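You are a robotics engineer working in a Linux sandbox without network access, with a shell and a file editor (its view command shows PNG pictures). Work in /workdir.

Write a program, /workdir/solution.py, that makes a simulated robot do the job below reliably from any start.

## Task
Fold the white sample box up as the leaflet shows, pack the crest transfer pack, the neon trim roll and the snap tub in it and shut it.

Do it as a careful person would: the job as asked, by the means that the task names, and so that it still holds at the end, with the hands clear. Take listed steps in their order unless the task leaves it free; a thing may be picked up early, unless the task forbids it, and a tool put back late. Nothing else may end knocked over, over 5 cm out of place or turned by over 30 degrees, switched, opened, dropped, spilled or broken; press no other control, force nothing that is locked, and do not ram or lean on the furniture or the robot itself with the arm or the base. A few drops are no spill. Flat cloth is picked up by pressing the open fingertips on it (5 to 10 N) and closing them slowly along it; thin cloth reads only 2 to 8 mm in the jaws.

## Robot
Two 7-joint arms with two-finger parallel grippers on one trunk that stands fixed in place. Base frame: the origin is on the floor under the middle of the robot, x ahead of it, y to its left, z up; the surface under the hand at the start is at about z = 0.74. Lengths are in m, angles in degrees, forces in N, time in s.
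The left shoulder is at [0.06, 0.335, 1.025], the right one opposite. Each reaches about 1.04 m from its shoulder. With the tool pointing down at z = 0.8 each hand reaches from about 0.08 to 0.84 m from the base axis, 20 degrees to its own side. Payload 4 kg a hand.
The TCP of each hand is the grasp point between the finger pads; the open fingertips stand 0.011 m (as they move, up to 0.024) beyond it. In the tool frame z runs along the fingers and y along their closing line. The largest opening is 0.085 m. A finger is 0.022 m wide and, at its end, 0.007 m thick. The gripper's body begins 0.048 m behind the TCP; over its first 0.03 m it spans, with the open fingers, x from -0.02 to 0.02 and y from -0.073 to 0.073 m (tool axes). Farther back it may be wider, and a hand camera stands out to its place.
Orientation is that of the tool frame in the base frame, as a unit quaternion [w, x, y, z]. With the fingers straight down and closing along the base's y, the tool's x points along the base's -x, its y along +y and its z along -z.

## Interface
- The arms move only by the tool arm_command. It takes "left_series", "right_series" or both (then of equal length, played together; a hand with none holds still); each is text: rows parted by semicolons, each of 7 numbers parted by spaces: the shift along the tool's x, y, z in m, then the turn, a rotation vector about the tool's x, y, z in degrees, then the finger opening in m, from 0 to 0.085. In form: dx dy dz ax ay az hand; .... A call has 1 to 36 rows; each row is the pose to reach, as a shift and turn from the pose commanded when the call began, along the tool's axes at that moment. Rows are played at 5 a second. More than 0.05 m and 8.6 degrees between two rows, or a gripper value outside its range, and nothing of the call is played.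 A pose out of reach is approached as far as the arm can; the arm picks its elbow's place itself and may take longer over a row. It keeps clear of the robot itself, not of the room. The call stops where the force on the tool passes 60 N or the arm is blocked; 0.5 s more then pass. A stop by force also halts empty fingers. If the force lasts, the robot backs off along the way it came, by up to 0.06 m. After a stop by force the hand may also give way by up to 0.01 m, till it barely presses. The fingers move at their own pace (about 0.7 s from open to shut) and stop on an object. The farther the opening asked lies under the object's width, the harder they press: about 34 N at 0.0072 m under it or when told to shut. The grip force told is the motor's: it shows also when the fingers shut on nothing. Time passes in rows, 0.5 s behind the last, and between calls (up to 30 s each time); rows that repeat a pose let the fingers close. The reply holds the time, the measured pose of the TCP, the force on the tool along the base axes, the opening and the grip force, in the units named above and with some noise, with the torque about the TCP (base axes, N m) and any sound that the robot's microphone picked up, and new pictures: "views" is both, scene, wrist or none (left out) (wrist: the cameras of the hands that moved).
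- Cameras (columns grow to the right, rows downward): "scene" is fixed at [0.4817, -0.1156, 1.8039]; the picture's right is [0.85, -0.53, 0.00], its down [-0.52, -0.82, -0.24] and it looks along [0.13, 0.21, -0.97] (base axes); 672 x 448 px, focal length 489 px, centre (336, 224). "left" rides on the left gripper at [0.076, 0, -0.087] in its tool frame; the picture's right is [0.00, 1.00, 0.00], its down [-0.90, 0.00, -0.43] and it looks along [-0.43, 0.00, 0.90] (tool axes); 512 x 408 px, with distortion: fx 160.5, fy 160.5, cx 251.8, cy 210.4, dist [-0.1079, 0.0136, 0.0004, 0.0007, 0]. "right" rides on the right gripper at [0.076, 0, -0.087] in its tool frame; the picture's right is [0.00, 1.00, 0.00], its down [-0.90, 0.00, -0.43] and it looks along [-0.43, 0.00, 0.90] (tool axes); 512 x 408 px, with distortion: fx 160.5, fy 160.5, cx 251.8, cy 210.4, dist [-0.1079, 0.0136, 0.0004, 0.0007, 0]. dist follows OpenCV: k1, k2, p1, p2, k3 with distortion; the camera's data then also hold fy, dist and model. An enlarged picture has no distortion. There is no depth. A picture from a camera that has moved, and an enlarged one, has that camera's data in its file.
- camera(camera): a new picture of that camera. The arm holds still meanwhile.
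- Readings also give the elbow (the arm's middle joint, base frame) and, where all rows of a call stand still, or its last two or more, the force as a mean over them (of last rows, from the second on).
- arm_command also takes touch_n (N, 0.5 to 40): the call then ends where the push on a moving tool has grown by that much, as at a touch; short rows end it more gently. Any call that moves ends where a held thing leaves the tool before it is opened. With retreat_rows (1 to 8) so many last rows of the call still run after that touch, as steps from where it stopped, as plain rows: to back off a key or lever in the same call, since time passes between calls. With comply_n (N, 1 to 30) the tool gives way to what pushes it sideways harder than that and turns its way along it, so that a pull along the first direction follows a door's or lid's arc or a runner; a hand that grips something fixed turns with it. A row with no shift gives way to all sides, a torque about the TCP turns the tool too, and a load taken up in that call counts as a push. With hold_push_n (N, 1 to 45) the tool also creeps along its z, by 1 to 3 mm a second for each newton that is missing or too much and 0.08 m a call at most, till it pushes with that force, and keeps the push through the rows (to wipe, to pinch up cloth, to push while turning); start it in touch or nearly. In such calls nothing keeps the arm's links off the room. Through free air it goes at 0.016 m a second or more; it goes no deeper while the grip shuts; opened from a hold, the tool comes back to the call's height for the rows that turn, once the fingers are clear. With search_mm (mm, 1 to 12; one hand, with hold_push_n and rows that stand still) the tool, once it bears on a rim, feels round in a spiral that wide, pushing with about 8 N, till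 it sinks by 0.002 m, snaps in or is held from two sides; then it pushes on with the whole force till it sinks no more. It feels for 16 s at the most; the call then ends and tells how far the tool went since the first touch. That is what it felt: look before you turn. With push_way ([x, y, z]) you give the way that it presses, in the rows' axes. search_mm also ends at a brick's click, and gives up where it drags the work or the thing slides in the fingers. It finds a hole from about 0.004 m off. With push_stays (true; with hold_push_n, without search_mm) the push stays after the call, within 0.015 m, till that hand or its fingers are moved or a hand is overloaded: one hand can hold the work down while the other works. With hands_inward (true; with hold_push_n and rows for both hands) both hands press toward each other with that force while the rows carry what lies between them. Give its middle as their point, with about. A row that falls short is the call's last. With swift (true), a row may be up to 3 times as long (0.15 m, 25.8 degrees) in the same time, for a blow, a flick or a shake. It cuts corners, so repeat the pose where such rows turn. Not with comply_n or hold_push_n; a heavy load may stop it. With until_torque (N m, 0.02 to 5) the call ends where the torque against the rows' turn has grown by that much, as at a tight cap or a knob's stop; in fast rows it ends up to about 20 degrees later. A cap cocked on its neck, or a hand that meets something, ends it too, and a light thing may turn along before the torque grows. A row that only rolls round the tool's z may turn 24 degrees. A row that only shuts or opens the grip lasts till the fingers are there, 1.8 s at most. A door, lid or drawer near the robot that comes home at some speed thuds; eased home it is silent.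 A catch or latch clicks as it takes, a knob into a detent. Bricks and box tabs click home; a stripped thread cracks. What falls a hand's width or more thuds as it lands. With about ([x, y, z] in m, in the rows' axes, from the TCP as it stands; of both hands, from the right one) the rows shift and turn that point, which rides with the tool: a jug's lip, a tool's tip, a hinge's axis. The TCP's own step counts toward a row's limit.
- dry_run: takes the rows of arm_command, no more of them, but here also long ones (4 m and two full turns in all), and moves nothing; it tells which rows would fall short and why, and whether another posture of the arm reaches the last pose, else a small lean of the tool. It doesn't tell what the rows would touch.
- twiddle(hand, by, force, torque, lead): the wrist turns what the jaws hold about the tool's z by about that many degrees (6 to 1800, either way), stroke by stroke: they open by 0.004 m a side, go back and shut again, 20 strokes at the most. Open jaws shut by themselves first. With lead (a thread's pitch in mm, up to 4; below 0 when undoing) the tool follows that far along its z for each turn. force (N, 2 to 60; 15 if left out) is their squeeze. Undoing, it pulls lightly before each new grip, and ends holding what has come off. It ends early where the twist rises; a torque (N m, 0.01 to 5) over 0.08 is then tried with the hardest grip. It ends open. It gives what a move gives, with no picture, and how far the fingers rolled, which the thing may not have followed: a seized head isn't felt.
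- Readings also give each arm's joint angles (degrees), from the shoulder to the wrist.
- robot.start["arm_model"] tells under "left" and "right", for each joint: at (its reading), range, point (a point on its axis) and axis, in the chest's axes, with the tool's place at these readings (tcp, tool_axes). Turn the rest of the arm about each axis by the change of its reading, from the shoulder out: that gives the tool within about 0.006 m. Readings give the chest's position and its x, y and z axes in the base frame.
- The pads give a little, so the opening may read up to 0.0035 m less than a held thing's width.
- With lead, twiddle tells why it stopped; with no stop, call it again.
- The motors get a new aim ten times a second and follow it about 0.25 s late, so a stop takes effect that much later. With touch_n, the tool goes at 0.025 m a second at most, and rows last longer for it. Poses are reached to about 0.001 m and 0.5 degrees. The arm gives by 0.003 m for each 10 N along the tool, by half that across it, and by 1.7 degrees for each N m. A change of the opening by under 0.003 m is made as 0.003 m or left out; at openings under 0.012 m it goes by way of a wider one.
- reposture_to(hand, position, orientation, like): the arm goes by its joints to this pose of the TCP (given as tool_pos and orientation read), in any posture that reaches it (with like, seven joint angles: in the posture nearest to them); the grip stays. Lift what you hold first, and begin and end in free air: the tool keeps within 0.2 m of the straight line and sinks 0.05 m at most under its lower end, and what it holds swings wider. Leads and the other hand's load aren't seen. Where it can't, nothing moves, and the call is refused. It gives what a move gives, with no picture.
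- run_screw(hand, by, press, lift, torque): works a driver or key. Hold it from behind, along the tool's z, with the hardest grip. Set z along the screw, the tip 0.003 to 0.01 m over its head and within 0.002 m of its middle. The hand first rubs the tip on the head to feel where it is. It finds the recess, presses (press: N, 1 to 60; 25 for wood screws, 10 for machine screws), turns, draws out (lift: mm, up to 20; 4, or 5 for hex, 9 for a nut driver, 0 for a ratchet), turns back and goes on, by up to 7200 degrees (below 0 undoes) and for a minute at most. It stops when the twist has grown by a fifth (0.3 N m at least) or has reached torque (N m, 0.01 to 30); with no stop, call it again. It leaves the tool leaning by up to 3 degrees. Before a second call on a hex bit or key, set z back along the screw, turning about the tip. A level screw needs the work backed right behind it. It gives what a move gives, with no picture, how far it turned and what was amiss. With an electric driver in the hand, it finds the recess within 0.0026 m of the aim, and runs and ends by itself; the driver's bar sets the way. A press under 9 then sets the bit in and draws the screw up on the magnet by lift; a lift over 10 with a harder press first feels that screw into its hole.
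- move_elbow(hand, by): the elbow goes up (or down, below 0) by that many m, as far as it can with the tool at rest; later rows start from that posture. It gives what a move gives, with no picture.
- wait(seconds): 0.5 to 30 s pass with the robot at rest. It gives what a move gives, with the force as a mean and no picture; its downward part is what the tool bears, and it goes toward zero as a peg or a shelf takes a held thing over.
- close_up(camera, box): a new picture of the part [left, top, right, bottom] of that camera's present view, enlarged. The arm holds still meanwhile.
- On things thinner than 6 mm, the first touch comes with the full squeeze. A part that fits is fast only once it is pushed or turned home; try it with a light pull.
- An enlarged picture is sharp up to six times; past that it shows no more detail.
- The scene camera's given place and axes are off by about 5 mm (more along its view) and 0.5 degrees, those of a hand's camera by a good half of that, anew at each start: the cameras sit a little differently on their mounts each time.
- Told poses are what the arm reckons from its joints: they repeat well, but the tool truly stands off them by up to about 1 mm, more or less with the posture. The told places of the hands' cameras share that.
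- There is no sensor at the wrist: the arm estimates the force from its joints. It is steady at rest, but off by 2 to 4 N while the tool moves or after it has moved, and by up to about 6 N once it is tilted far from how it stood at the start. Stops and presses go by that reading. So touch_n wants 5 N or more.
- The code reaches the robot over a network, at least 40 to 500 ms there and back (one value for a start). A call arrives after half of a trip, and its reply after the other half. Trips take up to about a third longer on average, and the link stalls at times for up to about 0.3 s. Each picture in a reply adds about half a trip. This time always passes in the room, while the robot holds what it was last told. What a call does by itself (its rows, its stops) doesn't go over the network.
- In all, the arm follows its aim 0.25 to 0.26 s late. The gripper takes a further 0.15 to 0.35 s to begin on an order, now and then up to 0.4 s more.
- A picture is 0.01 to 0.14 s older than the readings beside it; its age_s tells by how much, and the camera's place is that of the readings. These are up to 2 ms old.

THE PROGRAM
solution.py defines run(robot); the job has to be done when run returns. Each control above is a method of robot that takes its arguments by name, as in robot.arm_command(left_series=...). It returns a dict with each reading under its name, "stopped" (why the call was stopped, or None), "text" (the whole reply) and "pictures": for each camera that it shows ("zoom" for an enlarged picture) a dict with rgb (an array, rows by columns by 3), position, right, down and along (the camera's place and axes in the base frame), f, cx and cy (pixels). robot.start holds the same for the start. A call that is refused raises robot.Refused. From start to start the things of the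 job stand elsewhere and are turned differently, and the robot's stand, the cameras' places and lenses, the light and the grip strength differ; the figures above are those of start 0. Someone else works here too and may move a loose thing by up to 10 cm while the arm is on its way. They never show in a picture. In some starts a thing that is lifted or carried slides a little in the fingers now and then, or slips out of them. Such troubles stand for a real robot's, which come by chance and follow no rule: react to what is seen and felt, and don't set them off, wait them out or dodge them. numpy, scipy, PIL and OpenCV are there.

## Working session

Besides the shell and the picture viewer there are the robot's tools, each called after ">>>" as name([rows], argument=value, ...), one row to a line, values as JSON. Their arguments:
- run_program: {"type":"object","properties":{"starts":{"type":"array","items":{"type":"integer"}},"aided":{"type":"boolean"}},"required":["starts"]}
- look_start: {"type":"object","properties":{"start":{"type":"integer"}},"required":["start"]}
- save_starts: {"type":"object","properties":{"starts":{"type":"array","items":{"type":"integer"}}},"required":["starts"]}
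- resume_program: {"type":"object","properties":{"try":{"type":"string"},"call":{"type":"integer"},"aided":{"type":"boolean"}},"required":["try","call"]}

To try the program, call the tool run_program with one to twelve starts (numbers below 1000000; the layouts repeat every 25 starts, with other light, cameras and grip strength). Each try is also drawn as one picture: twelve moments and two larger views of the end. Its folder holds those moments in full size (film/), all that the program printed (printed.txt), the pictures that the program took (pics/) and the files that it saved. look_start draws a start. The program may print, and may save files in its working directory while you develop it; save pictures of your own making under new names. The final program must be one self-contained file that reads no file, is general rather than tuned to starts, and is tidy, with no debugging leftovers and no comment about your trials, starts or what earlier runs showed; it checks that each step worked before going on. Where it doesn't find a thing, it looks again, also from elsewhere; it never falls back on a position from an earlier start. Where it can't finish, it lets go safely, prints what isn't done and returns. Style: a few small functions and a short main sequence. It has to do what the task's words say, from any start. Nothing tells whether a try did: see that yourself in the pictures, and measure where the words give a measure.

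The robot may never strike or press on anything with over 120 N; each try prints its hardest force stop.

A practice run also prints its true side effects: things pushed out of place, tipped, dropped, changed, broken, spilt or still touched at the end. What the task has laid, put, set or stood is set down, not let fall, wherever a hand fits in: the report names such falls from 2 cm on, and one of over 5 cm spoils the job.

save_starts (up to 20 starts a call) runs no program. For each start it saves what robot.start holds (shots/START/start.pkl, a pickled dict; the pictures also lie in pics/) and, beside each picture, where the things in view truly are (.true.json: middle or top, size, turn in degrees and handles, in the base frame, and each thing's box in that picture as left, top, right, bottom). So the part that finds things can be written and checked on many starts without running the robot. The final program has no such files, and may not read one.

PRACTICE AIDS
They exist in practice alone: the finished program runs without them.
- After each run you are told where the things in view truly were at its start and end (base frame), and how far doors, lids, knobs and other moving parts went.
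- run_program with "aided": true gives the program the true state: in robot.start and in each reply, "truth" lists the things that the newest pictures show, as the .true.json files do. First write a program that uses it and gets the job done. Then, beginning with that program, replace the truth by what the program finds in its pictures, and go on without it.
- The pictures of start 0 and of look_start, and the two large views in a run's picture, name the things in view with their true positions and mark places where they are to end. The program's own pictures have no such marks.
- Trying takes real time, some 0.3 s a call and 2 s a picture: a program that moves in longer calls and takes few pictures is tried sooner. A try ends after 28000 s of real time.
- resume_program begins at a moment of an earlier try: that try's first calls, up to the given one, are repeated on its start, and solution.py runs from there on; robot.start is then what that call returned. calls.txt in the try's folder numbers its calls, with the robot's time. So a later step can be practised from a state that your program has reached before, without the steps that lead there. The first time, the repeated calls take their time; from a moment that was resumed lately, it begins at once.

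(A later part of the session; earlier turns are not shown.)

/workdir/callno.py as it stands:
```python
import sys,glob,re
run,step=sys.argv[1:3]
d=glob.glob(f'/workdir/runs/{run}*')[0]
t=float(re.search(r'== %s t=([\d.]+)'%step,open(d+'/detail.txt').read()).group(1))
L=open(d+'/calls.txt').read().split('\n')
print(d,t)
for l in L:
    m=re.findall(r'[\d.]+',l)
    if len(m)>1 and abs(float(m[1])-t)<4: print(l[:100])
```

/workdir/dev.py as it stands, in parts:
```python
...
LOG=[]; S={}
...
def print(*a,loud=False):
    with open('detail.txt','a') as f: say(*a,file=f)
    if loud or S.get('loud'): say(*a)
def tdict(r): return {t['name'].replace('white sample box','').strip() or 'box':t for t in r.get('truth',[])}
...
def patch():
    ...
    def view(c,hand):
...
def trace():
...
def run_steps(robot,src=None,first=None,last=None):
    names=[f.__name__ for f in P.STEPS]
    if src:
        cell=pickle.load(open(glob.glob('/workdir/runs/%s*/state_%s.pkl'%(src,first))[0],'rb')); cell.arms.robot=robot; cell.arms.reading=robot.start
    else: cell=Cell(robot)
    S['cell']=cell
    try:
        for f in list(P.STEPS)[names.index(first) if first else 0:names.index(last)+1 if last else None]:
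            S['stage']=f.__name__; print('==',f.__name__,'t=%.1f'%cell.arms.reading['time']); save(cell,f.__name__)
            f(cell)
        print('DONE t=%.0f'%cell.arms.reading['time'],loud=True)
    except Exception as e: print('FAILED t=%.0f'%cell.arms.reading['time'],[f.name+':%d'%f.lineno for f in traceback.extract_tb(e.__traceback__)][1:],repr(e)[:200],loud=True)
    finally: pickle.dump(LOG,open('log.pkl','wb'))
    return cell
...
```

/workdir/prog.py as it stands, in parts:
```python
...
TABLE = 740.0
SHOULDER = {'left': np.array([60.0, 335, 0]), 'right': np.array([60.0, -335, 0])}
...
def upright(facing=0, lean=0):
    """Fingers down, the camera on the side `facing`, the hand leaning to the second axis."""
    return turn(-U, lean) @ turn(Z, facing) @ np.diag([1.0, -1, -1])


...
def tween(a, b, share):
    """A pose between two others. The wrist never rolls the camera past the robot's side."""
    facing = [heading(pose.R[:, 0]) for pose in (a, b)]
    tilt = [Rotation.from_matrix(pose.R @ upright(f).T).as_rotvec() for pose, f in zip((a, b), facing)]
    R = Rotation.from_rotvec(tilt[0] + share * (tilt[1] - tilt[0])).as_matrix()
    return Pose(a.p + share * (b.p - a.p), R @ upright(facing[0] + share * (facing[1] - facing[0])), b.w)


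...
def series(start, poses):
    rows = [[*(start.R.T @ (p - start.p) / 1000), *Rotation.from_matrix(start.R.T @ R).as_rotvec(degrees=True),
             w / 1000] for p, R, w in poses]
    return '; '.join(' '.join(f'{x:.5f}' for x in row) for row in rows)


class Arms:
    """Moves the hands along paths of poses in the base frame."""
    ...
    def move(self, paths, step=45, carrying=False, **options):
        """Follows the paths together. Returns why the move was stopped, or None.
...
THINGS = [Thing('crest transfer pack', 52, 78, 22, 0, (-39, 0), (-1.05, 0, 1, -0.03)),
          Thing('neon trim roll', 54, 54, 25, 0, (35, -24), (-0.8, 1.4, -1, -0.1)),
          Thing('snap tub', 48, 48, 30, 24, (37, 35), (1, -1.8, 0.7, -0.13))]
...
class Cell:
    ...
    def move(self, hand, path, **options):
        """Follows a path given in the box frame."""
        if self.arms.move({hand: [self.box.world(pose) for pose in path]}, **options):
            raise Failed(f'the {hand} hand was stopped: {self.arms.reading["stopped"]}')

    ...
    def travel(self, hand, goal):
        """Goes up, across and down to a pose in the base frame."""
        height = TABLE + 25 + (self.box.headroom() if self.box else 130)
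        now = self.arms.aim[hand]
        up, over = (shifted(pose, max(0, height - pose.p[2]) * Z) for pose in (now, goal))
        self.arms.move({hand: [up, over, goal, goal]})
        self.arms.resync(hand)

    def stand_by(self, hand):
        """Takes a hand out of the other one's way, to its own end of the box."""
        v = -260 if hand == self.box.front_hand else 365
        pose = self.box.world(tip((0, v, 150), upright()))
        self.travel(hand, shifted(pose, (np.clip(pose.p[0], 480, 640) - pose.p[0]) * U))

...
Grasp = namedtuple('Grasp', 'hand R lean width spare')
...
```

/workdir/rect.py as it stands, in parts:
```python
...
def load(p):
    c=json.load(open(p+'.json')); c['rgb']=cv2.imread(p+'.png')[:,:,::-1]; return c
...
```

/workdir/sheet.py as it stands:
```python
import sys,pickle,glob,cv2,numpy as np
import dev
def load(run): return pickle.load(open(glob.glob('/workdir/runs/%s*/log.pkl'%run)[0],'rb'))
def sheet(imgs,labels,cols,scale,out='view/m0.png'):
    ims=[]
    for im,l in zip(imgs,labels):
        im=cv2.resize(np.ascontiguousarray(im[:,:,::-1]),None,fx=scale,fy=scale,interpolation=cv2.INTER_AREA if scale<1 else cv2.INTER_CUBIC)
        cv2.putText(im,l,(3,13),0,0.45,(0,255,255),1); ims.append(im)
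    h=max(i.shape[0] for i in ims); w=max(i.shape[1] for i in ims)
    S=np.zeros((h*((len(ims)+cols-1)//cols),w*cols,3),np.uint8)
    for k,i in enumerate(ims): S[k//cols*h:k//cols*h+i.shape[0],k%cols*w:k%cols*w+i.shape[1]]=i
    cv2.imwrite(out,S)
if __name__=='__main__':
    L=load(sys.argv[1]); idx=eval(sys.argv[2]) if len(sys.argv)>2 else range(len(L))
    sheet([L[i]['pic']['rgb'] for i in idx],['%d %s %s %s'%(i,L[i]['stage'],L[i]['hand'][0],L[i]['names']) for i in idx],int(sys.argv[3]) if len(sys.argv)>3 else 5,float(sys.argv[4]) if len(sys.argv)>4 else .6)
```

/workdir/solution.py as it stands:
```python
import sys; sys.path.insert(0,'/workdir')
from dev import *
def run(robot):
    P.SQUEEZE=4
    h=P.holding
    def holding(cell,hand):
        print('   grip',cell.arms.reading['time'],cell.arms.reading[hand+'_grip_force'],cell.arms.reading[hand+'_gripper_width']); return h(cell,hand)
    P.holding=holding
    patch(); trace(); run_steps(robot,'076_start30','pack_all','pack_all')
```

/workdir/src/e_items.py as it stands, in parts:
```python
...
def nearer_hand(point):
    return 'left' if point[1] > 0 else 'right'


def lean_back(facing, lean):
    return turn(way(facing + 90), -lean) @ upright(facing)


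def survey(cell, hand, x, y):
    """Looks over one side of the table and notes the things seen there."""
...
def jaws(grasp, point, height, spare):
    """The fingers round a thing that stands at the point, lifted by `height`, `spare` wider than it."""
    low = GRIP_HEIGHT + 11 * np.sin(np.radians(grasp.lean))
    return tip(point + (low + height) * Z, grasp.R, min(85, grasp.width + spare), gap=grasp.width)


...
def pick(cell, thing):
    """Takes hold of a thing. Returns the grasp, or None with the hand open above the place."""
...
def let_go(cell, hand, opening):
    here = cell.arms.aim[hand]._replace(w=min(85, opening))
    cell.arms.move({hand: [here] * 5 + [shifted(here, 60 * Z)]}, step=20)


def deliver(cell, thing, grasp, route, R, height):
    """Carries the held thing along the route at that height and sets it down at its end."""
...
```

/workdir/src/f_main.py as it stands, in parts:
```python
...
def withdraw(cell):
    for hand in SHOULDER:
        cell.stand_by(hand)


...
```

View /workdir/view/m0.png

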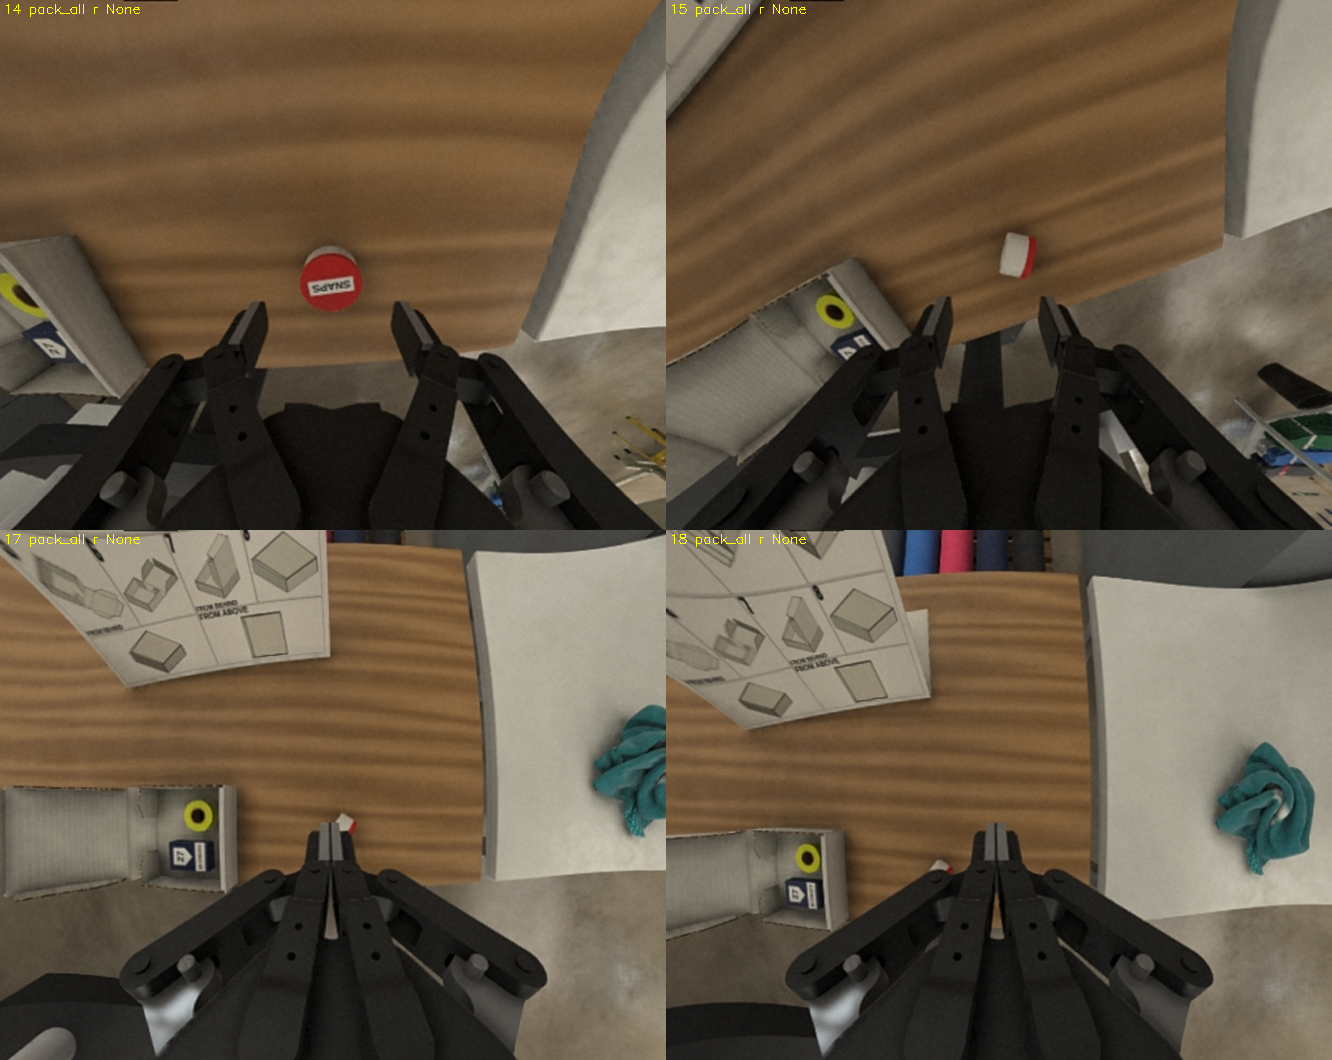

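```bash
cd /workdir && cat vt_thing.py; nproc; cat > mkset.py <<'EOF'
import glob,pickle,dev,numpy as np
D=[]
for d in sorted(glob.glob('runs/07[0-9]_*')+glob.glob('runs/047_*')):
    try: L=pickle.load(open(d+'/log.pkl','rb'))
    except Exception as e: print(d,e); continue
    for i,e in enumerate(L):
        if e['names'] is None and e['stage'] in('survey_table','place_blank','pack_all'):
            D.append(dict(run=d[5:],i=i,pic=e['pic'],mount=e['mount'],white=e['white'],T=e['T'],stage=e['stage']))
print(len(D)); pickle.dump(D,open('things.pkl','wb'))
EOF
python3 mkset.py; ls -la things.pkl
```

```text
import sys,time
from sheet import load
from prog import *
import prog
np.set_printoptions(precision=1,suppress=True,linewidth=200)
SC=[]; mt=prog.match_thing
def m2(*a): r=mt(*a); SC.append(r[0]); return r
prog.match_thing=m2
for run in sys.argv[1].split(','):
  for i,e in enumerate(load(run)):
    if e['names'] is None and e['stage'] in sys.argv[2].split(','):
        v=View(e['pic'],e['mount'],e['white']); o=''
        for th in THINGS:
            t=e['T'].get(th.name); p=find_thing(v,th,3 if t and t['centre'][2]*1000-th.height/2>742 else 0)
            o+=' | %.2f '%SC[-1]+('-' if p is None else 'FALSE?' if t is None else '%.1f,%.1f'%tuple(p.p[:2]-1000*np.array(t['centre'][:2]))+(',%.0f°'%wrap(p.yaw-t['yaw']-90,180) if th.width!=th.length else ''))
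        print(run,i,e['hand'][0],o)
2
runs/075_start38 [Errno 2] No such file or directory: 'runs/075_start38/log.pkl'
515
-rw-r--r-- 1 agent agent 324780518 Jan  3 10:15 things.pkl
```

```bash
cd /workdir && python3 callno.py 076_start32 pack_all; cat > exp_topple.py <<'EOF'
import sys; sys.path.insert(0,'/workdir')
from dev import *
def truth(cell,th):
    t=tdict(cell.arms.robot.camera(camera='scene')).get(th.name)
    for h in SHOULDER:
        t=t or tdict(cell.arms.robot.camera(camera=h)).get(th.name)
    print('   truth',t,loud=True); return np.array([*(1000*np.array(t['centre'][:2])),TABLE]),t
def topple(cell,th,facing,width,to=None,leans=(-40,48)):
    p,t=truth(cell,th); hand=nearer_hand(p)
    g=Grasp(hand,lean_back(facing,leans[0]),40,width,28)
    if 45<t['tilt']<135: p=p+9*Z
    cell.travel(hand,jaws(g,p,60,28)); cell.arms.move({hand:[jaws(g,p,0,28)]},step=10); cell.arms.move({hand:[jaws(g,p,0,-7)]*6})
    g2=g._replace(R=lean_back(facing if to is None else to,leans[1]))
    cell.arms.move({hand:[jaws(g,p,50,-7),jaws(g2,p,50,-7),jaws(g2,p,25,-7)]},step=20)
    cell.arms.move({hand:[jaws(g2,p,-10,-7)]},step=3,touch_n=6,carrying=True)
    let_go(cell,hand,width+10); cell.view(hand); return truth(cell,th)
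def looks(cell,th,p):
    hand=nearer_hand(p)
    for f,h in ((0,52),(60,52),(-60,52),(-120,70),(20,110)):
        cell.arms.move({hand:[jaws(Grasp(hand,upright(f),0,th.width,28),p,h+10,28)]*3}); cell.view(hand)
    for x,y in ((600,300),(680,420),(540,130)): survey(cell,hand,x,y)
    cell.stand_by(hand)
def load_cell(robot,src,step):
    cell=pickle.load(open(glob.glob('/workdir/runs/%s*/state_%s.pkl'%(src,step))[0],'rb')); cell.arms.robot=robot; cell.arms.reading=robot.start
    S['cell']=cell; S['stage']=step; return cell
def bring(cell,th,to,facing=None):
    g=pick(cell,th); deliver(cell,th,g,[np.array([*to,TABLE])],g.R if facing is None else upright(facing),40)
def run(robot):
    patch(); trace(); cell=load_cell(robot,'076_start32','pack_all')
    pk,roll,tub=THINGS
    try:
        withdraw(cell)
        p,t=topple(cell,roll,90,54,to=40); looks(cell,roll,p)
        bring(cell,tub,(640,-490))
        p,t=topple(cell,tub,100,48); looks(cell,tub,p)
        p,t=topple(cell,tub,100,48); looks(cell,tub,p)
        bring(cell,pk,(540,440),90); bring(cell,pk,(540,440),90)
        p,t=topple(cell,pk,0,78); looks(cell,pk,p)
    finally: pickle.dump(LOG,open('log.pkl','wb'))
EOF
cp exp_topple.py solution.py; sed -n '/== pack_all/,/== shut_lid/p' runs/076_start32/detail.txt | cut -c1-150
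```

```text
/workdir/runs/076_start32 491.1
212 488.3 s arm_command
213 491.1 s arm_command
214 491.3 s camera
215 491.5 s camera
216 494.8 s arm_command
== pack_all t=491.1
   pack t=501 [702.  414.7] 46 err [1.  0.7] 0
   pack t=503 [701.3 414. ] 46 err [0.3 0. ] 0
   TRUE MOVE crest transfer pack [701. 414. 751.] -> [518. -55. 754.] tilt 0
   pack t=524 [517.3 -54.2] 92 err [-0.7  0.8] 0
   roll t=532 [ 613.8 -319.4] 0 err [0.8 0.6] 
   TRUE MOVE neon trim roll [ 613. -320.  752.] -> [592. -79. 755.] tilt 0
   roll t=547 [592.6 -75.4] 0 err [0.6 3.6] 
   tub t=555 [ 727.2 -387.4] 0 err [1.2 0.6] 
   TRUE MOVE snap tub [ 726. -388.  755.] -> [593. -19. 758.] tilt 0
   tub t=571 [594.5 -18.2] 0 err [1.5 0.8] 
== shut_lid t=575.5
```

```bash
cd /workdir && sed -i 's/(640,-490)/(690,-430)/; s/tub,100,48/tub,80,48/g' exp_topple.py && cp exp_topple.py solution.py
```

```text
(no output)
```

>>> resume_program(try="076_start32", call=213, aided=true)

```text
start 32: the program crashed; ended at 636 s after 92 calls; force stops 0; side effects: none; picture: runs/078_start32/film.png
truly, at the start (base frame, m): white sample box middle [0.663, -0.025, 0.741], turned 3.0 degrees; crest transfer pack middle [0.701, 0.414, 0.751], turned 136.0 degrees; white sample box inside top [0.663, -0.024, 0.743], turned 3.0 degrees; neon trim roll middle [0.551, -0.286, 0.752], turned 45.0 degrees; snap tub middle [0.726, -0.388, 0.755], turned -143.0 degrees; white sample box left front ear middle [0.558, -0.139, 0.741], turned to -0.0 degrees (shut 90.0, open 0.0); white sample box inner wall middle [0.671, -0.185, 0.741], turned to 0.0 degrees (shut 90.0, open 0.0); white sample box wall top middle [0.67, -0.158, 0.741], turned to -0.0 degrees (shut 90.0, open 0.0); white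 sample box front wall middle [0.669, -0.131, 0.741], turned to -0.0 degrees (shut 90.0, open 0.0); white sample box left side middle [0.552, -0.031, 0.741], turned to 0.0 degrees (shut 90.0, open 0.0); white sample box left lid wing middle [0.551, 0.178, 0.741], turned to 0.0 degrees (shut 90.0, open 0.0); white sample box left back ear middle [0.547, 0.074, 0.741], turned to 0.0 degrees (shut 90.0, open 0.0); white sample box lid middle [0.652, 0.181, 0.741], turned to 0.0 degrees (shut 90.0, open 0.0); white sample box right front ear middle [0.779, -0.127, 0.741], turned to -0.0 degrees (shut 90.0, open 0.0); white sample box back wall middle [0.657, 0.08, 0.741], turned to -0.0 degrees (shut 90.0, open 0.0); white sample box lid flap middle [0.647, 0.276, 0.741], turned to 0.0 degrees (shut 90.0, open 0.0)
truly, at the end (base frame, m): 
truly, parts that move: white sample box left front ear turns from 90 (shut) to 0 (open) degrees: -0 at the start, -32 to 157.3 on the way, 89.6 at the end; white sample box inner wall turns from 90 (shut) to 0 (open) degrees: 0 at the start, 0 to 108.9 on the way, 87.6 at the end; white sample box wall top turns from 90 (shut) to 0 (open) degrees: -0 at the start, -0 to 97.3 on the way, 91.6 at the end; white sample box front wall turns from 90 (shut) to 0 (open) degrees: -0 at the start, -0 to 90.6 on the way, 89.4 at the end; white sample box left side turns from 90 (shut) to 0 (open) degrees: 0 at the start, -0.2 to 147.7 on the way, 89.4 at the end; white sample box left lid wing turns from 90 (shut) to 0 (open) degrees: 0 at the start, -0.1 to 156.3 on the way, 92.6 at the end; white sample box left back ear turns from 90 (shut) to 0 (open) degrees: 0 at the start, -31.9 to 151.8 on the way, 89.4 at the end; white sample box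 lid turns from 90 (shut) to 0 (open) degrees: 0 at the start, -0.1 to 16.1 on the way, 3.6 at the end
   truth {'name': 'neon trim roll', 'centre': [0.613, -0.32, 0.752], 'size': [0.054, 0.054, 0.025], 'yaw': 46.0, 'tilt': 0, 'foot_top_z': [0.74, 0.765]}
   truth {'name': 'neon trim roll', 'centre': [0.613, -0.32, 0.766], 'size': [0.054, 0.054, 0.025], 'yaw': -50.0, 'tilt': 90, 'foot_top_z': [0.728, 0.804]}
   truth {'name': 'snap tub', 'centre': [0.689, -0.43, 0.755], 'size': [0.048, 0.048, 0.03], 'yaw': -143.0, 'tilt': 0, 'foot_top_z': [0.74, 0.77]}
   truth {'name': 'snap tub', 'centre': [0.685, -0.43, 0.764], 'size': [0.048, 0.048, 0.03], 'yaw': 173.0, 'tilt': 87, 'foot_top_z': [0.729, 0.798]}
   truth {'name': 'snap tub', 'centre': [0.685, -0.43, 0.764], 'size': [0.048, 0.048, 0.03], 'yaw': 173.0, 'tilt': 87, 'foot_top_z': [0.729, 0.798]}
   truth None
Traceback (most recent call last):
  File "solution.py", line 36, in run
    p,t=topple(cell,tub,80,48); looks(cell,tub,p)
        ~~~~~~^^^^^^^^^^^^^^^^
  File "solution.py", line 16, in topple
    let_go(cell,hand,width+10); cell.view(hand); return truth(cell,th)
                                                        ~~~~~^^^^^^^^^
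  File "solution.py", line 7, in truth
    print('   truth',t,loud=True); return np.array([*(1000*np.array(t['centre'][:2])),TABLE]),t
                                                                    ~^^^^^^^^^^
TypeError: 'NoneType' object is not subscriptable
```

```bash
cd /workdir && cut -c1-170 runs/078_start32/detail.txt | grep -v truth; python3 sheet.py 078 "[0,1,2,3,6,12,13,14,15,17,19,-1]" 4 0.7
```

```text
   t=512.7 [] stopped in row 7 (right hand): the force on the tool changed by as muc 
   tub t=538 [ 727.9 -387.4] 0 err [1.9 0.6] 
   tub t=541 [ 727.2 -387.4] 0 err [1.2 0.6] 
   pack t=545 [702.5 415.9] 51 err [1.5 1.9] 5
   roll t=545 [ 615.9 -328.8] 0 err [ 2.9 -8.8] 
   tub t=545 [ 727.2 -387.4] 0 err [1.2 0.6] 
   tub t=551 [ 727.2 -387.4] 0 err [1.2 0.6] 
   t=579.7 [] stopped in row 8 (right hand): the force on the tool changed by as muc 
   TRUE MOVE snap tub [ 726. -388.  755.] -> [ 685. -430.  764.] tilt 87
   RESYNC t=606 right [-1.5 -1.  -0.5] 0.4
   pack t=606 [701.3 415.2] 54 err [0.3 1.2] 8
   pack t=612 [702.  415.9] 51 err [1.  1.9] 5
   roll t=612 [ 615.9 -328.8] 0 err [ 2.9 -8.8] 
   t=632.3 [] stopped in row 12 (right hand): the force on the tool changed by as mu 
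```

View /workdir/view/m0.png

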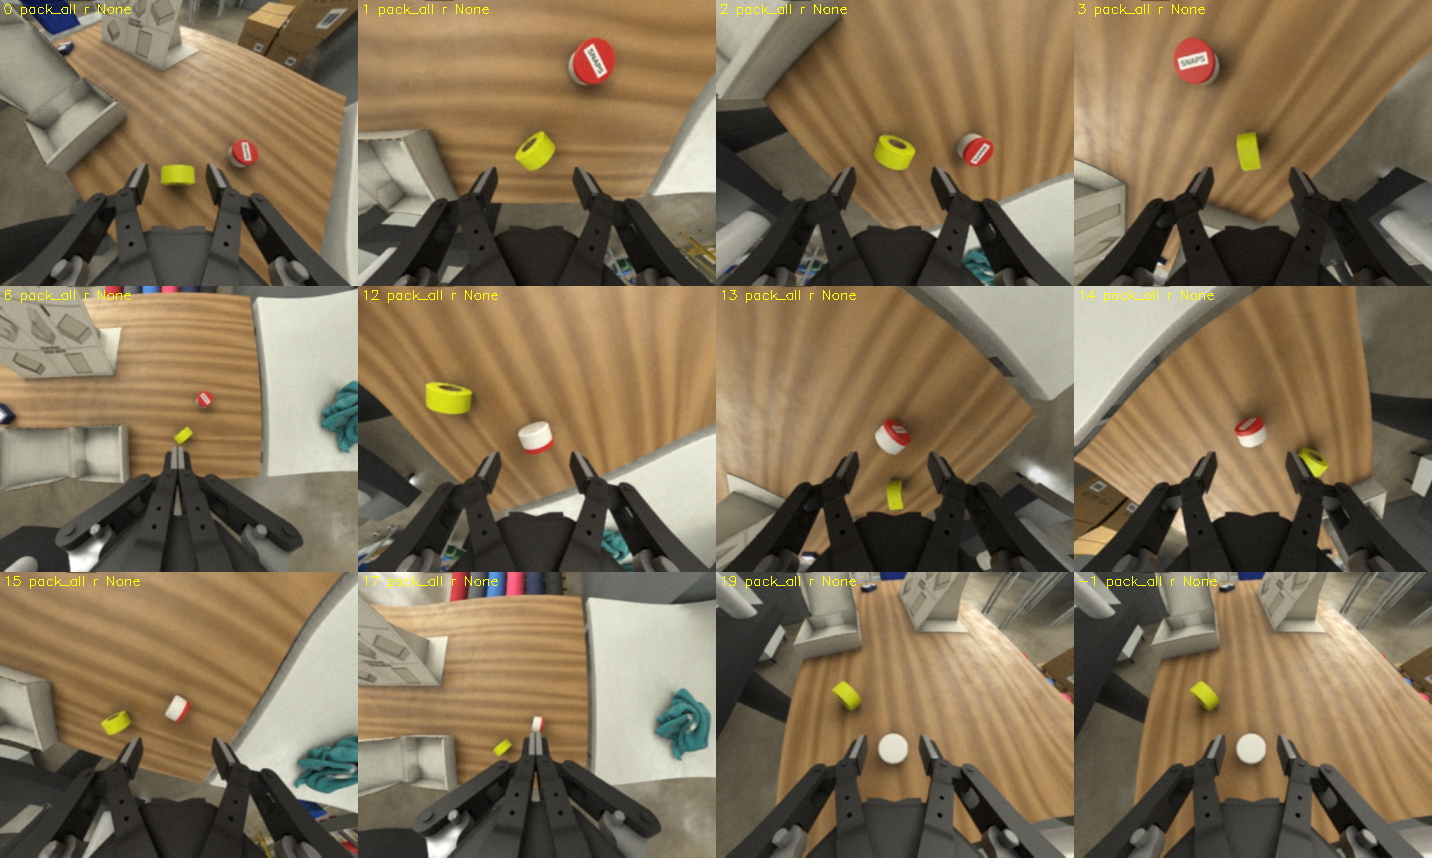

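```bash
cd /workdir && cat > solution.py <<'EOF'
import sys; sys.path.insert(0,'/workdir')
from exp_topple import *
def run(robot):
    patch(); trace(); cell=load_cell(robot,'076_start32','pack_all'); cell.arms=Arms(robot)
    pk,roll,tub=THINGS
    try:
        cell.travel('right',tip((650,-430,900),upright()))
        looks(cell,tub,np.array([682.,-436,TABLE]))
        print(tdict(robot.camera(camera='scene')).get(tub.name),loud=True)
        bring(cell,pk,(540,440),90)
        p,t=topple(cell,pk,0,78); looks(cell,pk,p)
    finally: pickle.dump(LOG,open('log.pkl','wb'))
EOF
tail -7 runs/078_start32/calls.txt
```

```text
299 632.3 s arm_command
300 634.5 s arm_command
301 634.7 s camera
302 634.9 s camera
303 635.2 s camera
304 635.4 s camera
305 635.6 s camera
```

>>> resume_program(try="078_start32", call=300, aided=true)

```text
start 32: the program crashed; ended at 690 s after 41 calls; force stops 0; side effects: none; picture: runs/079_start32/film.png
truly, at the start (base frame, m): white sample box middle [0.663, -0.025, 0.741], turned 3.0 degrees; crest transfer pack middle [0.701, 0.414, 0.751], turned 136.0 degrees; white sample box inside top [0.663, -0.024, 0.743], turned 3.0 degrees; neon trim roll middle [0.551, -0.286, 0.752], turned 45.0 degrees; snap tub middle [0.726, -0.388, 0.755], turned -143.0 degrees; white sample box left front ear middle [0.558, -0.139, 0.741], turned to -0.0 degrees (shut 90.0, open 0.0); white sample box inner wall middle [0.671, -0.185, 0.741], turned to 0.0 degrees (shut 90.0, open 0.0); white sample box wall top middle [0.67, -0.158, 0.741], turned to -0.0 degrees (shut 90.0, open 0.0); white sample box front wall middle [0.669, -0.131, 0.741], turned to -0.0 degrees (shut 90.0, open 0.0); white sample box left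 side middle [0.552, -0.031, 0.741], turned to 0.0 degrees (shut 90.0, open 0.0); white sample box left lid wing middle [0.551, 0.178, 0.741], turned to 0.0 degrees (shut 90.0, open 0.0); white sample box left back ear middle [0.547, 0.074, 0.741], turned to 0.0 degrees (shut 90.0, open 0.0); white sample box lid middle [0.652, 0.181, 0.741], turned to 0.0 degrees (shut 90.0, open 0.0); white sample box right front ear middle [0.779, -0.127, 0.741], turned to -0.0 degrees (shut 90.0, open 0.0); white sample box back wall middle [0.657, 0.08, 0.741], turned to -0.0 degrees (shut 90.0, open 0.0); white sample box lid flap middle [0.647, 0.276, 0.741], turned to 0.0 degrees (shut 90.0, open 0.0)
truly, at the end (base frame, m): 
truly, parts that move: white sample box left front ear turns from 90 (shut) to 0 (open) degrees: -0 at the start, -0 to -0 on the way, -0 at the end; white sample box inner wall turns from 90 (shut) to 0 (open) degrees: 0 at the start, 0 to 87.6 on the way, 87.6 at the end; white sample box wall top turns from 90 (shut) to 0 (open) degrees: -0 at the start, -0 to 91.6 on the way, 91.6 at the end; white sample box front wall turns from 90 (shut) to 0 (open) degrees: -0 at the start, -0 to 89.4 on the way, 89.4 at the end; white sample box left side turns from 90 (shut) to 0 (open) degrees: 0 at the start, 0 to 89.4 on the way, 89.4 at the end; white sample box left lid wing turns from 90 (shut) to 0 (open) degrees: 0 at the start, 0 to 92.6 on the way, 92.6 at the end; white sample box left back ear turns from 90 (shut) to 0 (open) degrees: 0 at the start, 0 to 89.4 on the way, 89.4 at the end; white sample box lid turns from 90 (shut) to 0 (open) degrees: 0 at the start, 0 to 3.6 on the way, 3.6 at the end
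None
   truth None
Traceback (most recent call last):
  File "solution.py", line 11, in run
    p,t=topple(cell,pk,0,78); looks(cell,pk,p)
        ~~~~~~^^^^^^^^^^^^^^
  File "/workdir/exp_topple.py", line 9, in topple
    p,t=truth(cell,th); hand=nearer_hand(p)
        ~~~~~^^^^^^^^^
  File "/workdir/exp_topple.py", line 7, in truth
    print('   truth',t,loud=True); return np.array([*(1000*np.array(t['centre'][:2])),TABLE]),t
                                                                    ~^^^^^^^^^^
TypeError: 'NoneType' object is not subscriptable
```

```bash
cd /workdir && cut -c1-170 runs/079_start32/detail.txt | grep -v truth; python3 -c "
import pickle,dev
L=pickle.load(open('runs/079_start32/log.pkl','rb'))
print([(i,e['hand'][0],len(e['T'])) for i,e in enumerate(L)])"; python3 -c "
import cv2; im=cv2.imread('runs/079_start32/film.png'); print(im.shape); cv2.imwrite('view/m1.png',cv2.resize(im,None,fx=.6,fy=.6,interpolation=cv2.INTER_AREA))"; python3 sheet.py 079 "range(8)" 4 0.6
```

```text
   pack t=660 [701.3 415.2] 52
   pack t=667 [702.5 415.9] 50
   roll t=667 [ 615.9 -328.8] 0
None
   pack t=674 [701.3 414.5] 46
   pack t=676 [701.3 414.5] 46
   t=687.2 ['deliver'] stopped in row 5 (left hand): the force on the tool changed by as much 
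[(0, 'r', 0), (1, 'r', 0), (2, 'r', 0), (3, 'r', 0), (4, 'r', 0), (5, 'r', 0), (6, 'r', 0), (7, 'r', 0), (8, 'l', 0), (9, 'l', 0)]
(1000, 1280, 3)
```

View /workdir/view/m1.png

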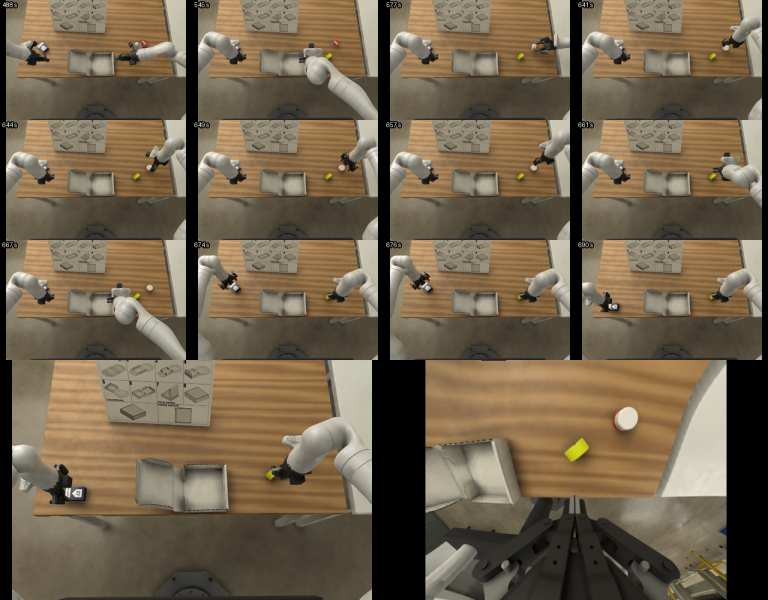

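View /workdir/view/m0.png

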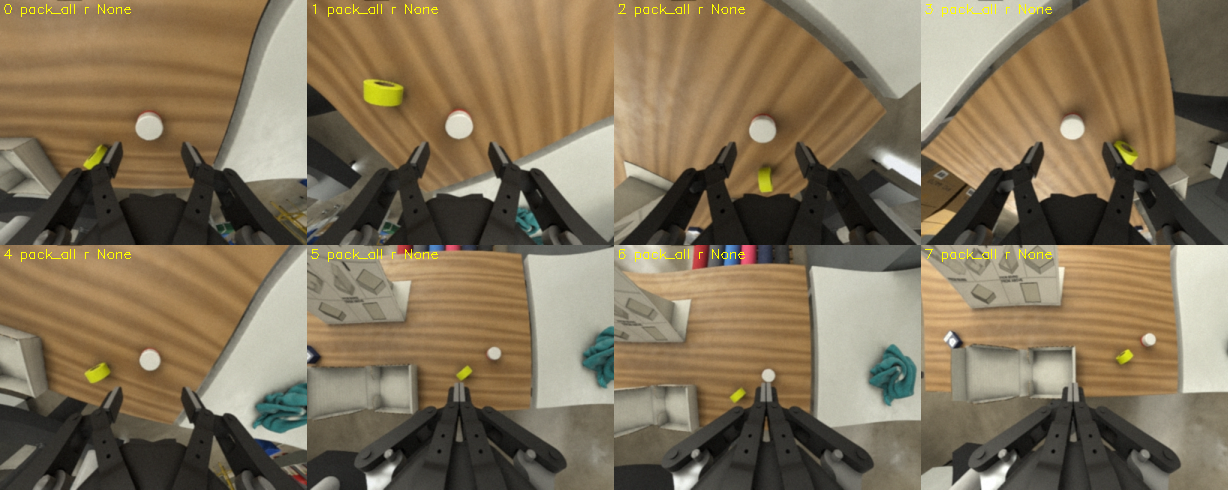

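```bash
cd /workdir && cat > solution.py <<'EOF'
import sys; sys.path.insert(0,'/workdir')
from exp_topple import *
import exp_topple
def run(robot):
    patch(); trace(); cell=load_cell(robot,'076_start32','pack_all'); cell.arms=Arms(robot)
    pk,roll,tub=THINGS
    exp_topple.truth=lambda c,t:(np.array([540.,440,TABLE]),{'tilt':0})
    try:
        p,t=topple(cell,pk,0,78,to=-20); looks(cell,pk,p)
        for hand,s in (('left',1),('right',-1)):
          for x,y in ((535,300),(535,460),(620,300),(620,460),(720,330)):
            o=[]
            for R in (lean_back(0,50),upright(-135),upright(135)):
                a=cell.arms.aim[hand]; g=Grasp(hand,R,0,48,28); pt=np.array([x,s*y,TABLE])
                up=jaws(g._replace(R=upright()),pt,63,0); b=jaws(g,pt,63,0)
                r=robot.dry_run(**{hand+'_series':series(a,[up]+[tween(up,b,k/4) for k in (1,2,3,4)]+[jaws(g,pt,8,0)])})
                o.append([l for l in r['text'].split('\n')][0][:90])
            print(hand,x,y,o)
    finally: pickle.dump(LOG,open('log.pkl','wb'))
EOF
tail -5 runs/079_start32/calls.txt
```

```text
337 687.2 s arm_command
338 689.5 s arm_command
339 689.6 s camera
340 689.9 s camera
341 690.1 s camera
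```

>>> resume_program(try="079_start32", call=338, aided=true)

```text
start 32: the program crashed; ended at 720 s after 31 calls; force stops 0; side effects: none; picture: runs/080_start32/film.png
truly, at the start (base frame, m): white sample box middle [0.663, -0.025, 0.741], turned 3.0 degrees; crest transfer pack middle [0.701, 0.414, 0.751], turned 136.0 degrees; white sample box inside top [0.663, -0.024, 0.743], turned 3.0 degrees; neon trim roll middle [0.551, -0.286, 0.752], turned 45.0 degrees; snap tub middle [0.726, -0.388, 0.755], turned -143.0 degrees; white sample box left front ear middle [0.558, -0.139, 0.741], turned to -0.0 degrees (shut 90.0, open 0.0); white sample box inner wall middle [0.671, -0.185, 0.741], turned to 0.0 degrees (shut 90.0, open 0.0); white sample box wall top middle [0.67, -0.158, 0.741], turned to -0.0 degrees (shut 90.0, open 0.0); white sample box front wall middle [0.669, -0.131, 0.741], turned to -0.0 degrees (shut 90.0, open 0.0); white sample box left side middle [0.552, -0.031, 0.741], turned to 0.0 degrees (shut 90.0, open 0.0); white sample box left lid wing middle [0.551, 0.178, 0.741], turned to 0.0 degrees (shut 90.0, open 0.0); white sample box left back ear middle [0.547, 0.074, 0.741], turned to 0.0 degrees (shut 90.0, open 0.0); white sample box lid middle [0.652, 0.181, 0.741], turned to 0.0 degrees (shut 90.0, open 0.0); white sample box right front ear middle [0.779, -0.127, 0.741], turned to -0.0 degrees (shut 90.0, open 0.0); white sample box back wall middle [0.657, 0.08, 0.741], turned to -0.0 degrees (shut 90.0, open 0.0); white sample box lid flap middle [0.647, 0.276, 0.741], turned to 0.0 degrees (shut 90.0, open 0.0)
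truly, at the end (base frame, m): 
truly, parts that move: white sample box left front ear turns from 90 (shut) to 0 (open) degrees: -0 at the start, -0 to -0 on the way, -0 at the end; white sample box inner wall turns from 90 (shut) to 0 (open) degrees: 0 at the start, 0 to 0 on the way, 0 at the end; white sample box wall top turns from 90 (shut) to 0 (open) degrees: -0 at the start, -0 to -0 on the way, -0 at the end; white sample box front wall turns from 90 (shut) to 0 (open) degrees: -0 at the start, -0 to -0 on the way, -0 at the end; white sample box left side turns from 90 (shut) to 0 (open) degrees: 0 at the start, 0 to 0 on the way, 0 at the end; white sample box left lid wing turns from 90 (shut) to 0 (open) degrees: 0 at the start, 0 to 0 on the way, 0 at the end; white sample box left back ear turns from 90 (shut) to 0 (open) degrees: 0 at the start, 0 to 0 on the way, 0 at the end; white sample box lid turns from 90 (shut) to 0 (open) degrees: 0 at the start, 0 to 0 on the way, 0 at the end
Traceback (most recent call last):
  File "solution.py", line 9, in run
    p,t=topple(cell,pk,0,78,to=-20); looks(cell,pk,p)
        ~~~~~~^^^^^^^^^^^^^^^^^^^^^
  File "/workdir/exp_topple.py", line 12, in topple
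    cell.travel(hand,jaws(g,p,60,28)); cell.arms.move({hand:[jaws(g,p,0,28)]},step=10); cell.arms.move({hand:[jaws(g,p,0,-7)]*6})
    ~~~~~~~~~~~^^^^^^^^^^^^^^^^^^^^^^
  File "/workdir/prog.py", line 554, in travel
    self.arms.move({hand: [up, over, goal, goal]})
    ~~~~~~~~~~~~~~^^^^^^^^^^^^^^^^^^^^^^^^^^^^^^^^
  File "/workdir/prog.py", line 157, in move
    raise Failed('the arm keeps being stopped')
prog.Failed: the arm keeps being stopped
```

```bash
cd /workdir && cut -c1-320 runs/080_start32/detail.txt | grep -v truth;  python3 sheet.py 080 "range(8)" 4 0.6
```

```text
   t=693.8 []  ['left hand out of reach, approached as far as the arm can: row 16 (row 16: joint 6 at its end (1 is at the shoulder); short by 0.001 m and 6.0 degrees)']
   t=694.6 []  ['left hand out of reach, approached as far as the arm can: row 1 (row 1: joint 6 at its end (1 is at the shoulder); short by 0.001 m and 6.0 degrees)']
   t=695.5 []  ['left hand out of reach, approached as far as the arm can: row 1 (row 1: joint 6 at its end (1 is at the shoulder); short by 0.001 m and 6.0 degrees)']
   t=696.4 []  ['left hand out of reach, approached as far as the arm can: row 1 (row 1: joint 6 at its end (1 is at the shoulder); short by 0.001 m and 5.0 degrees)']
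   t=697.2 []  ['left hand out of reach, approached as far as the arm can: row 1 (row 1: joint 6 at its end (1 is at the shoulder); short by 0.001 m and 5.0 degrees)']
   t=698.1 []  ['left hand out of reach, approached as far as the arm can: row 1 (row 1: joint 6 at its end (1 is at the shoulder); short by 0.001 m and 5.0 degrees)']
   t=698.9 []  ['left hand out of reach, approached as far as the arm can: row 1 (row 1: joint 6 at its end (1 is at the shoulder); short by 0.001 m and 5.0 degrees)']
   t=699.8 []  ['left hand out of reach, approached as far as the arm can: row 1 (row 1: joint 6 at its end (1 is at the shoulder); short by 0.001 m and 4.0 degrees)']
   t=700.6 []  ['left hand out of reach, approached as far as the arm can: row 1 (row 1: joint 6 at its end (1 is at the shoulder); short by 0.001 m and 4.0 degrees)']
   t=701.5 []  ['left hand out of reach, approached as far as the arm can: row 1 (row 1: joint 6 at its end (1 is at the shoulder); short by 0.001 m and 4.0 degrees)']
   t=702.3 []  ['left hand out of reach, approached as far as the arm can: row 1 (row 1: joint 6 at its end (1 is at the shoulder); short by 0.001 m and 4.0 degrees)']
   t=703.2 []  ['left hand out of reach, approached as far as the arm can: row 1 (row 1: joint 6 at its end (1 is at the shoulder); short by 0.001 m and 4.0 degrees)']
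   t=704.0 []  ['left hand out of reach, approached as far as the arm can: row 1 (row 1: joint 6 at its end (1 is at the shoulder); short by 0.001 m and 4.0 degrees)']
   t=704.9 []  ['left hand out of reach, approached as far as the arm can: row 1 (row 1: joint 6 at its end (1 is at the shoulder); short by 0.001 m and 4.0 degrees)']
   t=705.8 []  ['left hand out of reach, approached as far as the arm can: row 1 (row 1: joint 6 at its end (1 is at the shoulder); short by 0.002 m and 4.0 degrees)']
   t=706.7 []  ['left hand out of reach, approached as far as the arm can: row 1 (row 1: joint 6 at its end (1 is at the shoulder); short by 0.003 m and 7.0 degrees)']
   t=707.5 []  ['left hand out of reach, approached as far as the arm can: row 1 (row 1: joint 6 at its end (1 is at the shoulder); short by 0.002 m and 7.0 degrees)']
   t=708.3 []  ['left hand out of reach, approached as far as the arm can: row 1 (row 1: joint 6 at its end (1 is at the shoulder); short by 0.002 m and 6.0 degrees)']
   t=709.2 []  ['left hand out of reach, approached as far as the arm can: row 1 (row 1: joint 6 at its end (1 is at the shoulder); short by 0.002 m and 6.0 degrees)']
   t=710.0 []  ['left hand out of reach, approached as far as the arm can: row 1 (row 1: joint 6 at its end (1 is at the shoulder); short by 0.003 m and 6.0 degrees)']
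   t=710.9 []  ['left hand out of reach, approached as far as the arm can: row 1 (row 1: joint 6 at its end (1 is at the shoulder); short by 0.003 m and 6.0 degrees)']
   t=711.7 []  ['left hand out of reach, approached as far as the arm can: row 1 (row 1: joint 6 at its end (1 is at the shoulder); short by 0.003 m and 6.0 degrees)']
   t=712.6 []  ['left hand out of reach, approached as far as the arm can: row 1 (row 1: joint 6 at its end (1 is at the shoulder); short by 0.004 m and 6.0 degrees)']
   t=713.4 []  ['left hand out of reach, approached as far as the arm can: row 1 (row 1: joint 6 at its end (1 is at the shoulder); short by 0.004 m and 6.0 degrees)']
   t=714.3 []  ['left hand out of reach, approached as far as the arm can: row 1 (row 1: joint 6 at its end (1 is at the shoulder); short by 0.004 m and 6.0 degrees)']
   t=715.1 []  ['left hand out of reach, approached as far as the arm can: row 1 (row 1: joint 6 at its end (1 is at the shoulder); short by 0.004 m and 5.0 degrees)']
   t=716.0 []  ['left hand out of reach, approached as far as the arm can: row 1 (row 1: joint 6 at its end (1 is at the shoulder); short by 0.004 m and 5.0 degrees)']
   t=716.8 []  ['left hand out of reach, approached as far as the arm can: row 1 (row 1: joint 6 at its end (1 is at the shoulder); short by 0.004 m and 5.0 degrees)']
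   t=717.8 []  ['left hand out of reach, approached as far as the arm can: row 1 (row 1: joint 6 at its end (1 is at the shoulder); short by 0.005 m and 5.0 degrees)']
   t=718.7 []  ['left hand out of reach, approached as far as the arm can: row 1 (row 1: joint 6 at its end (1 is at the shoulder); short by 0.005 m and 5.0 degrees)']
   t=719.6 []  ['left hand out of reach, approached as far as the arm can: row 1 (row 1: joint 6 at its end (1 is at the shoulder); short by 0.005 m and 5.0 degrees)']Traceback (most recent call last):
  File "/workdir/sheet.py", line 15, in <module>
    sheet([L[i]['pic']['rgb'] for i in idx],['%d %s %s %s'%(i,L[i]['stage'],L[i]['hand'][0],L[i]['names']) for i in idx],int(sys.argv[3]) if len(sys.argv)>3 else 5,float(sys.argv[4]) if len(sys.argv)>4 else .6)
           ~^^^
IndexError: list index out of range
```

View /workdir/view/m0.png

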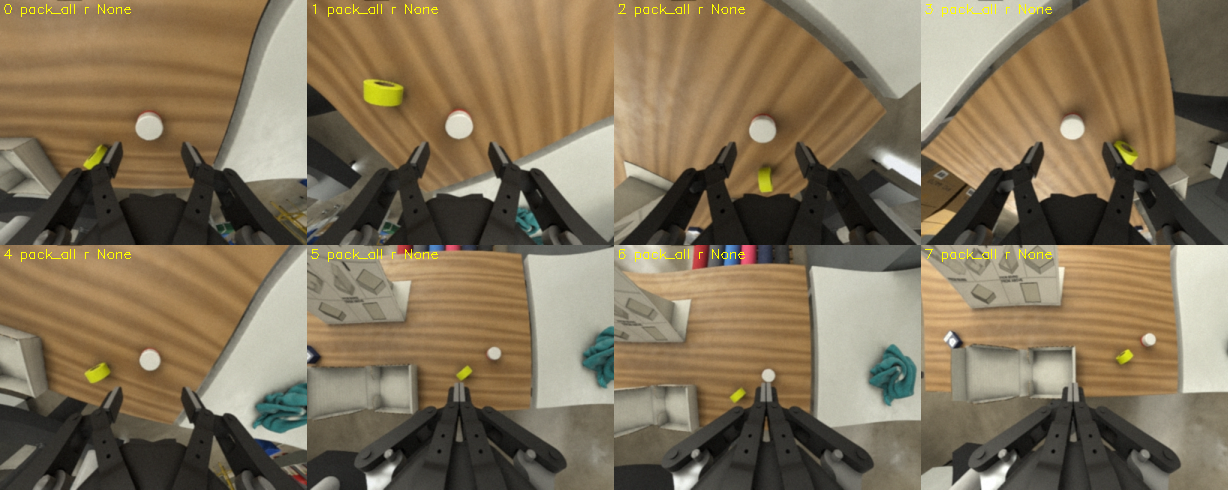

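```bash
cd /workdir && sed -i 's/p,t=topple(cell,pk,0,78,to=-20)/cell.places[pk]=Place(np.array([540.,440,TABLE]),90); bring(cell,pk,(620,440),0); p,t=topple(cell,pk,90,78,to=30)/; s/lambda c,t:(np.array(\[540.,440/lambda c,t:(np.array([620.,440/' solution.py; sed -n 5,10p solution.py
```

```text
    patch(); trace(); cell=load_cell(robot,'076_start32','pack_all'); cell.arms=Arms(robot)
    pk,roll,tub=THINGS
    exp_topple.truth=lambda c,t:(np.array([620.,440,TABLE]),{'tilt':0})
    try:
        cell.places[pk]=Place(np.array([540.,440,TABLE]),90); bring(cell,pk,(620,440),0); p,t=topple(cell,pk,90,78,to=30); looks(cell,pk,p)
        for hand,s in (('left',1),('right',-1)):
```

>>> resume_program(try="079_start32", call=338, aided=true)

```text
start 32: the program ran to its end; ended at 762 s after 71 calls; force stops 0; side effects: none; picture: runs/081_start32/film.png
truly, at the start (base frame, m): white sample box middle [0.663, -0.025, 0.741], turned 3.0 degrees; crest transfer pack middle [0.701, 0.414, 0.751], turned 136.0 degrees; white sample box inside top [0.663, -0.024, 0.743], turned 3.0 degrees; neon trim roll middle [0.551, -0.286, 0.752], turned 45.0 degrees; snap tub middle [0.726, -0.388, 0.755], turned -143.0 degrees; white sample box left front ear middle [0.558, -0.139, 0.741], turned to -0.0 degrees (shut 90.0, open 0.0); white sample box inner wall middle [0.671, -0.185, 0.741], turned to 0.0 degrees (shut 90.0, open 0.0); white sample box wall top middle [0.67, -0.158, 0.741], turned to -0.0 degrees (shut 90.0, open 0.0); white sample box front wall middle [0.669, -0.131, 0.741], turned to -0.0 degrees (shut 90.0, open 0.0); white sample box left side middle [0.552, -0.031, 0.741], turned to 0.0 degrees (shut 90.0, open 0.0); white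 sample box left lid wing middle [0.551, 0.178, 0.741], turned to 0.0 degrees (shut 90.0, open 0.0); white sample box left back ear middle [0.547, 0.074, 0.741], turned to 0.0 degrees (shut 90.0, open 0.0); white sample box lid middle [0.652, 0.181, 0.741], turned to 0.0 degrees (shut 90.0, open 0.0); white sample box right front ear middle [0.779, -0.127, 0.741], turned to -0.0 degrees (shut 90.0, open 0.0); white sample box back wall middle [0.657, 0.08, 0.741], turned to -0.0 degrees (shut 90.0, open 0.0); white sample box lid flap middle [0.647, 0.276, 0.741], turned to 0.0 degrees (shut 90.0, open 0.0)
truly, at the end (base frame, m): 
truly, parts that move: white sample box left front ear turns from 90 (shut) to 0 (open) degrees: -0 at the start, -0 to -0 on the way, -0 at the end; white sample box inner wall turns from 90 (shut) to 0 (open) degrees: 0 at the start, 0 to 0 on the way, 0 at the end; white sample box wall top turns from 90 (shut) to 0 (open) degrees: -0 at the start, -0 to -0 on the way, -0 at the end; white sample box front wall turns from 90 (shut) to 0 (open) degrees: -0 at the start, -0 to -0 on the way, -0 at the end; white sample box left side turns from 90 (shut) to 0 (open) degrees: 0 at the start, 0 to 0 on the way, 0 at the end; white sample box left lid wing turns from 90 (shut) to 0 (open) degrees: 0 at the start, 0 to 0 on the way, 0 at the end; white sample box left back ear turns from 90 (shut) to 0 (open) degrees: 0 at the start, 0 to 0 on the way, 0 at the end; white sample box lid turns from 90 (shut) to 0 (open) degrees: 0 at the start, 0 to 0 on the way, 0 at the end
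```

```bash
cd /workdir && cut -c1-320 runs/081_start32/detail.txt | grep -v truth | tail -22;  python3 sheet.py 081 "range(-9,-1)" 4 0.6
```

```text
   pack t=691 [541.3 441.3] 90
   t=721.9 [] stopped in row 7 (left hand): the force on the tool changed by as much 
   roll t=747 [ 614.5 -349.5] 0
   RESYNC t=754 left [ 0.8 -1.  -1.3] 0.3
   roll t=754 [ 616.6 -340.8] 0
left 535 300 ['left hand would fall short: row 5, 6 (row 5: joint 4 at its end (1 is at the shoulder); sh', 'every row is in reach', 'every row is in reach']
left 535 460 ['every row is in reach', 'every row is in reach', 'every row is in reach']
left 620 300 ['every row is in reach', 'every row is in reach', 'every row is in reach']
left 620 460 ['every row is in reach', 'every row is in reach', 'every row is in reach']
left 720 330 ['every row is in reach', 'every row is in reach', 'every row is in reach']
right 535 300 ['right hand would fall short: row 5, 6 (row 5: joint 4 at its end (1 is at the shoulder); s', 'every row is in reach', 'every row is in reach']
right 535 460 ['every row is in reach', 'every row is in reach', 'every row is in reach']
right 620 300 ['every row is in reach', 'every row is in reach', 'every row is in reach']
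right 620 460 ['every row is in reach', 'every row is in reach', 'every row is in reach']
right 720 330 ['every row is in reach', 'every row is in reach', 'every row is in reach']
```

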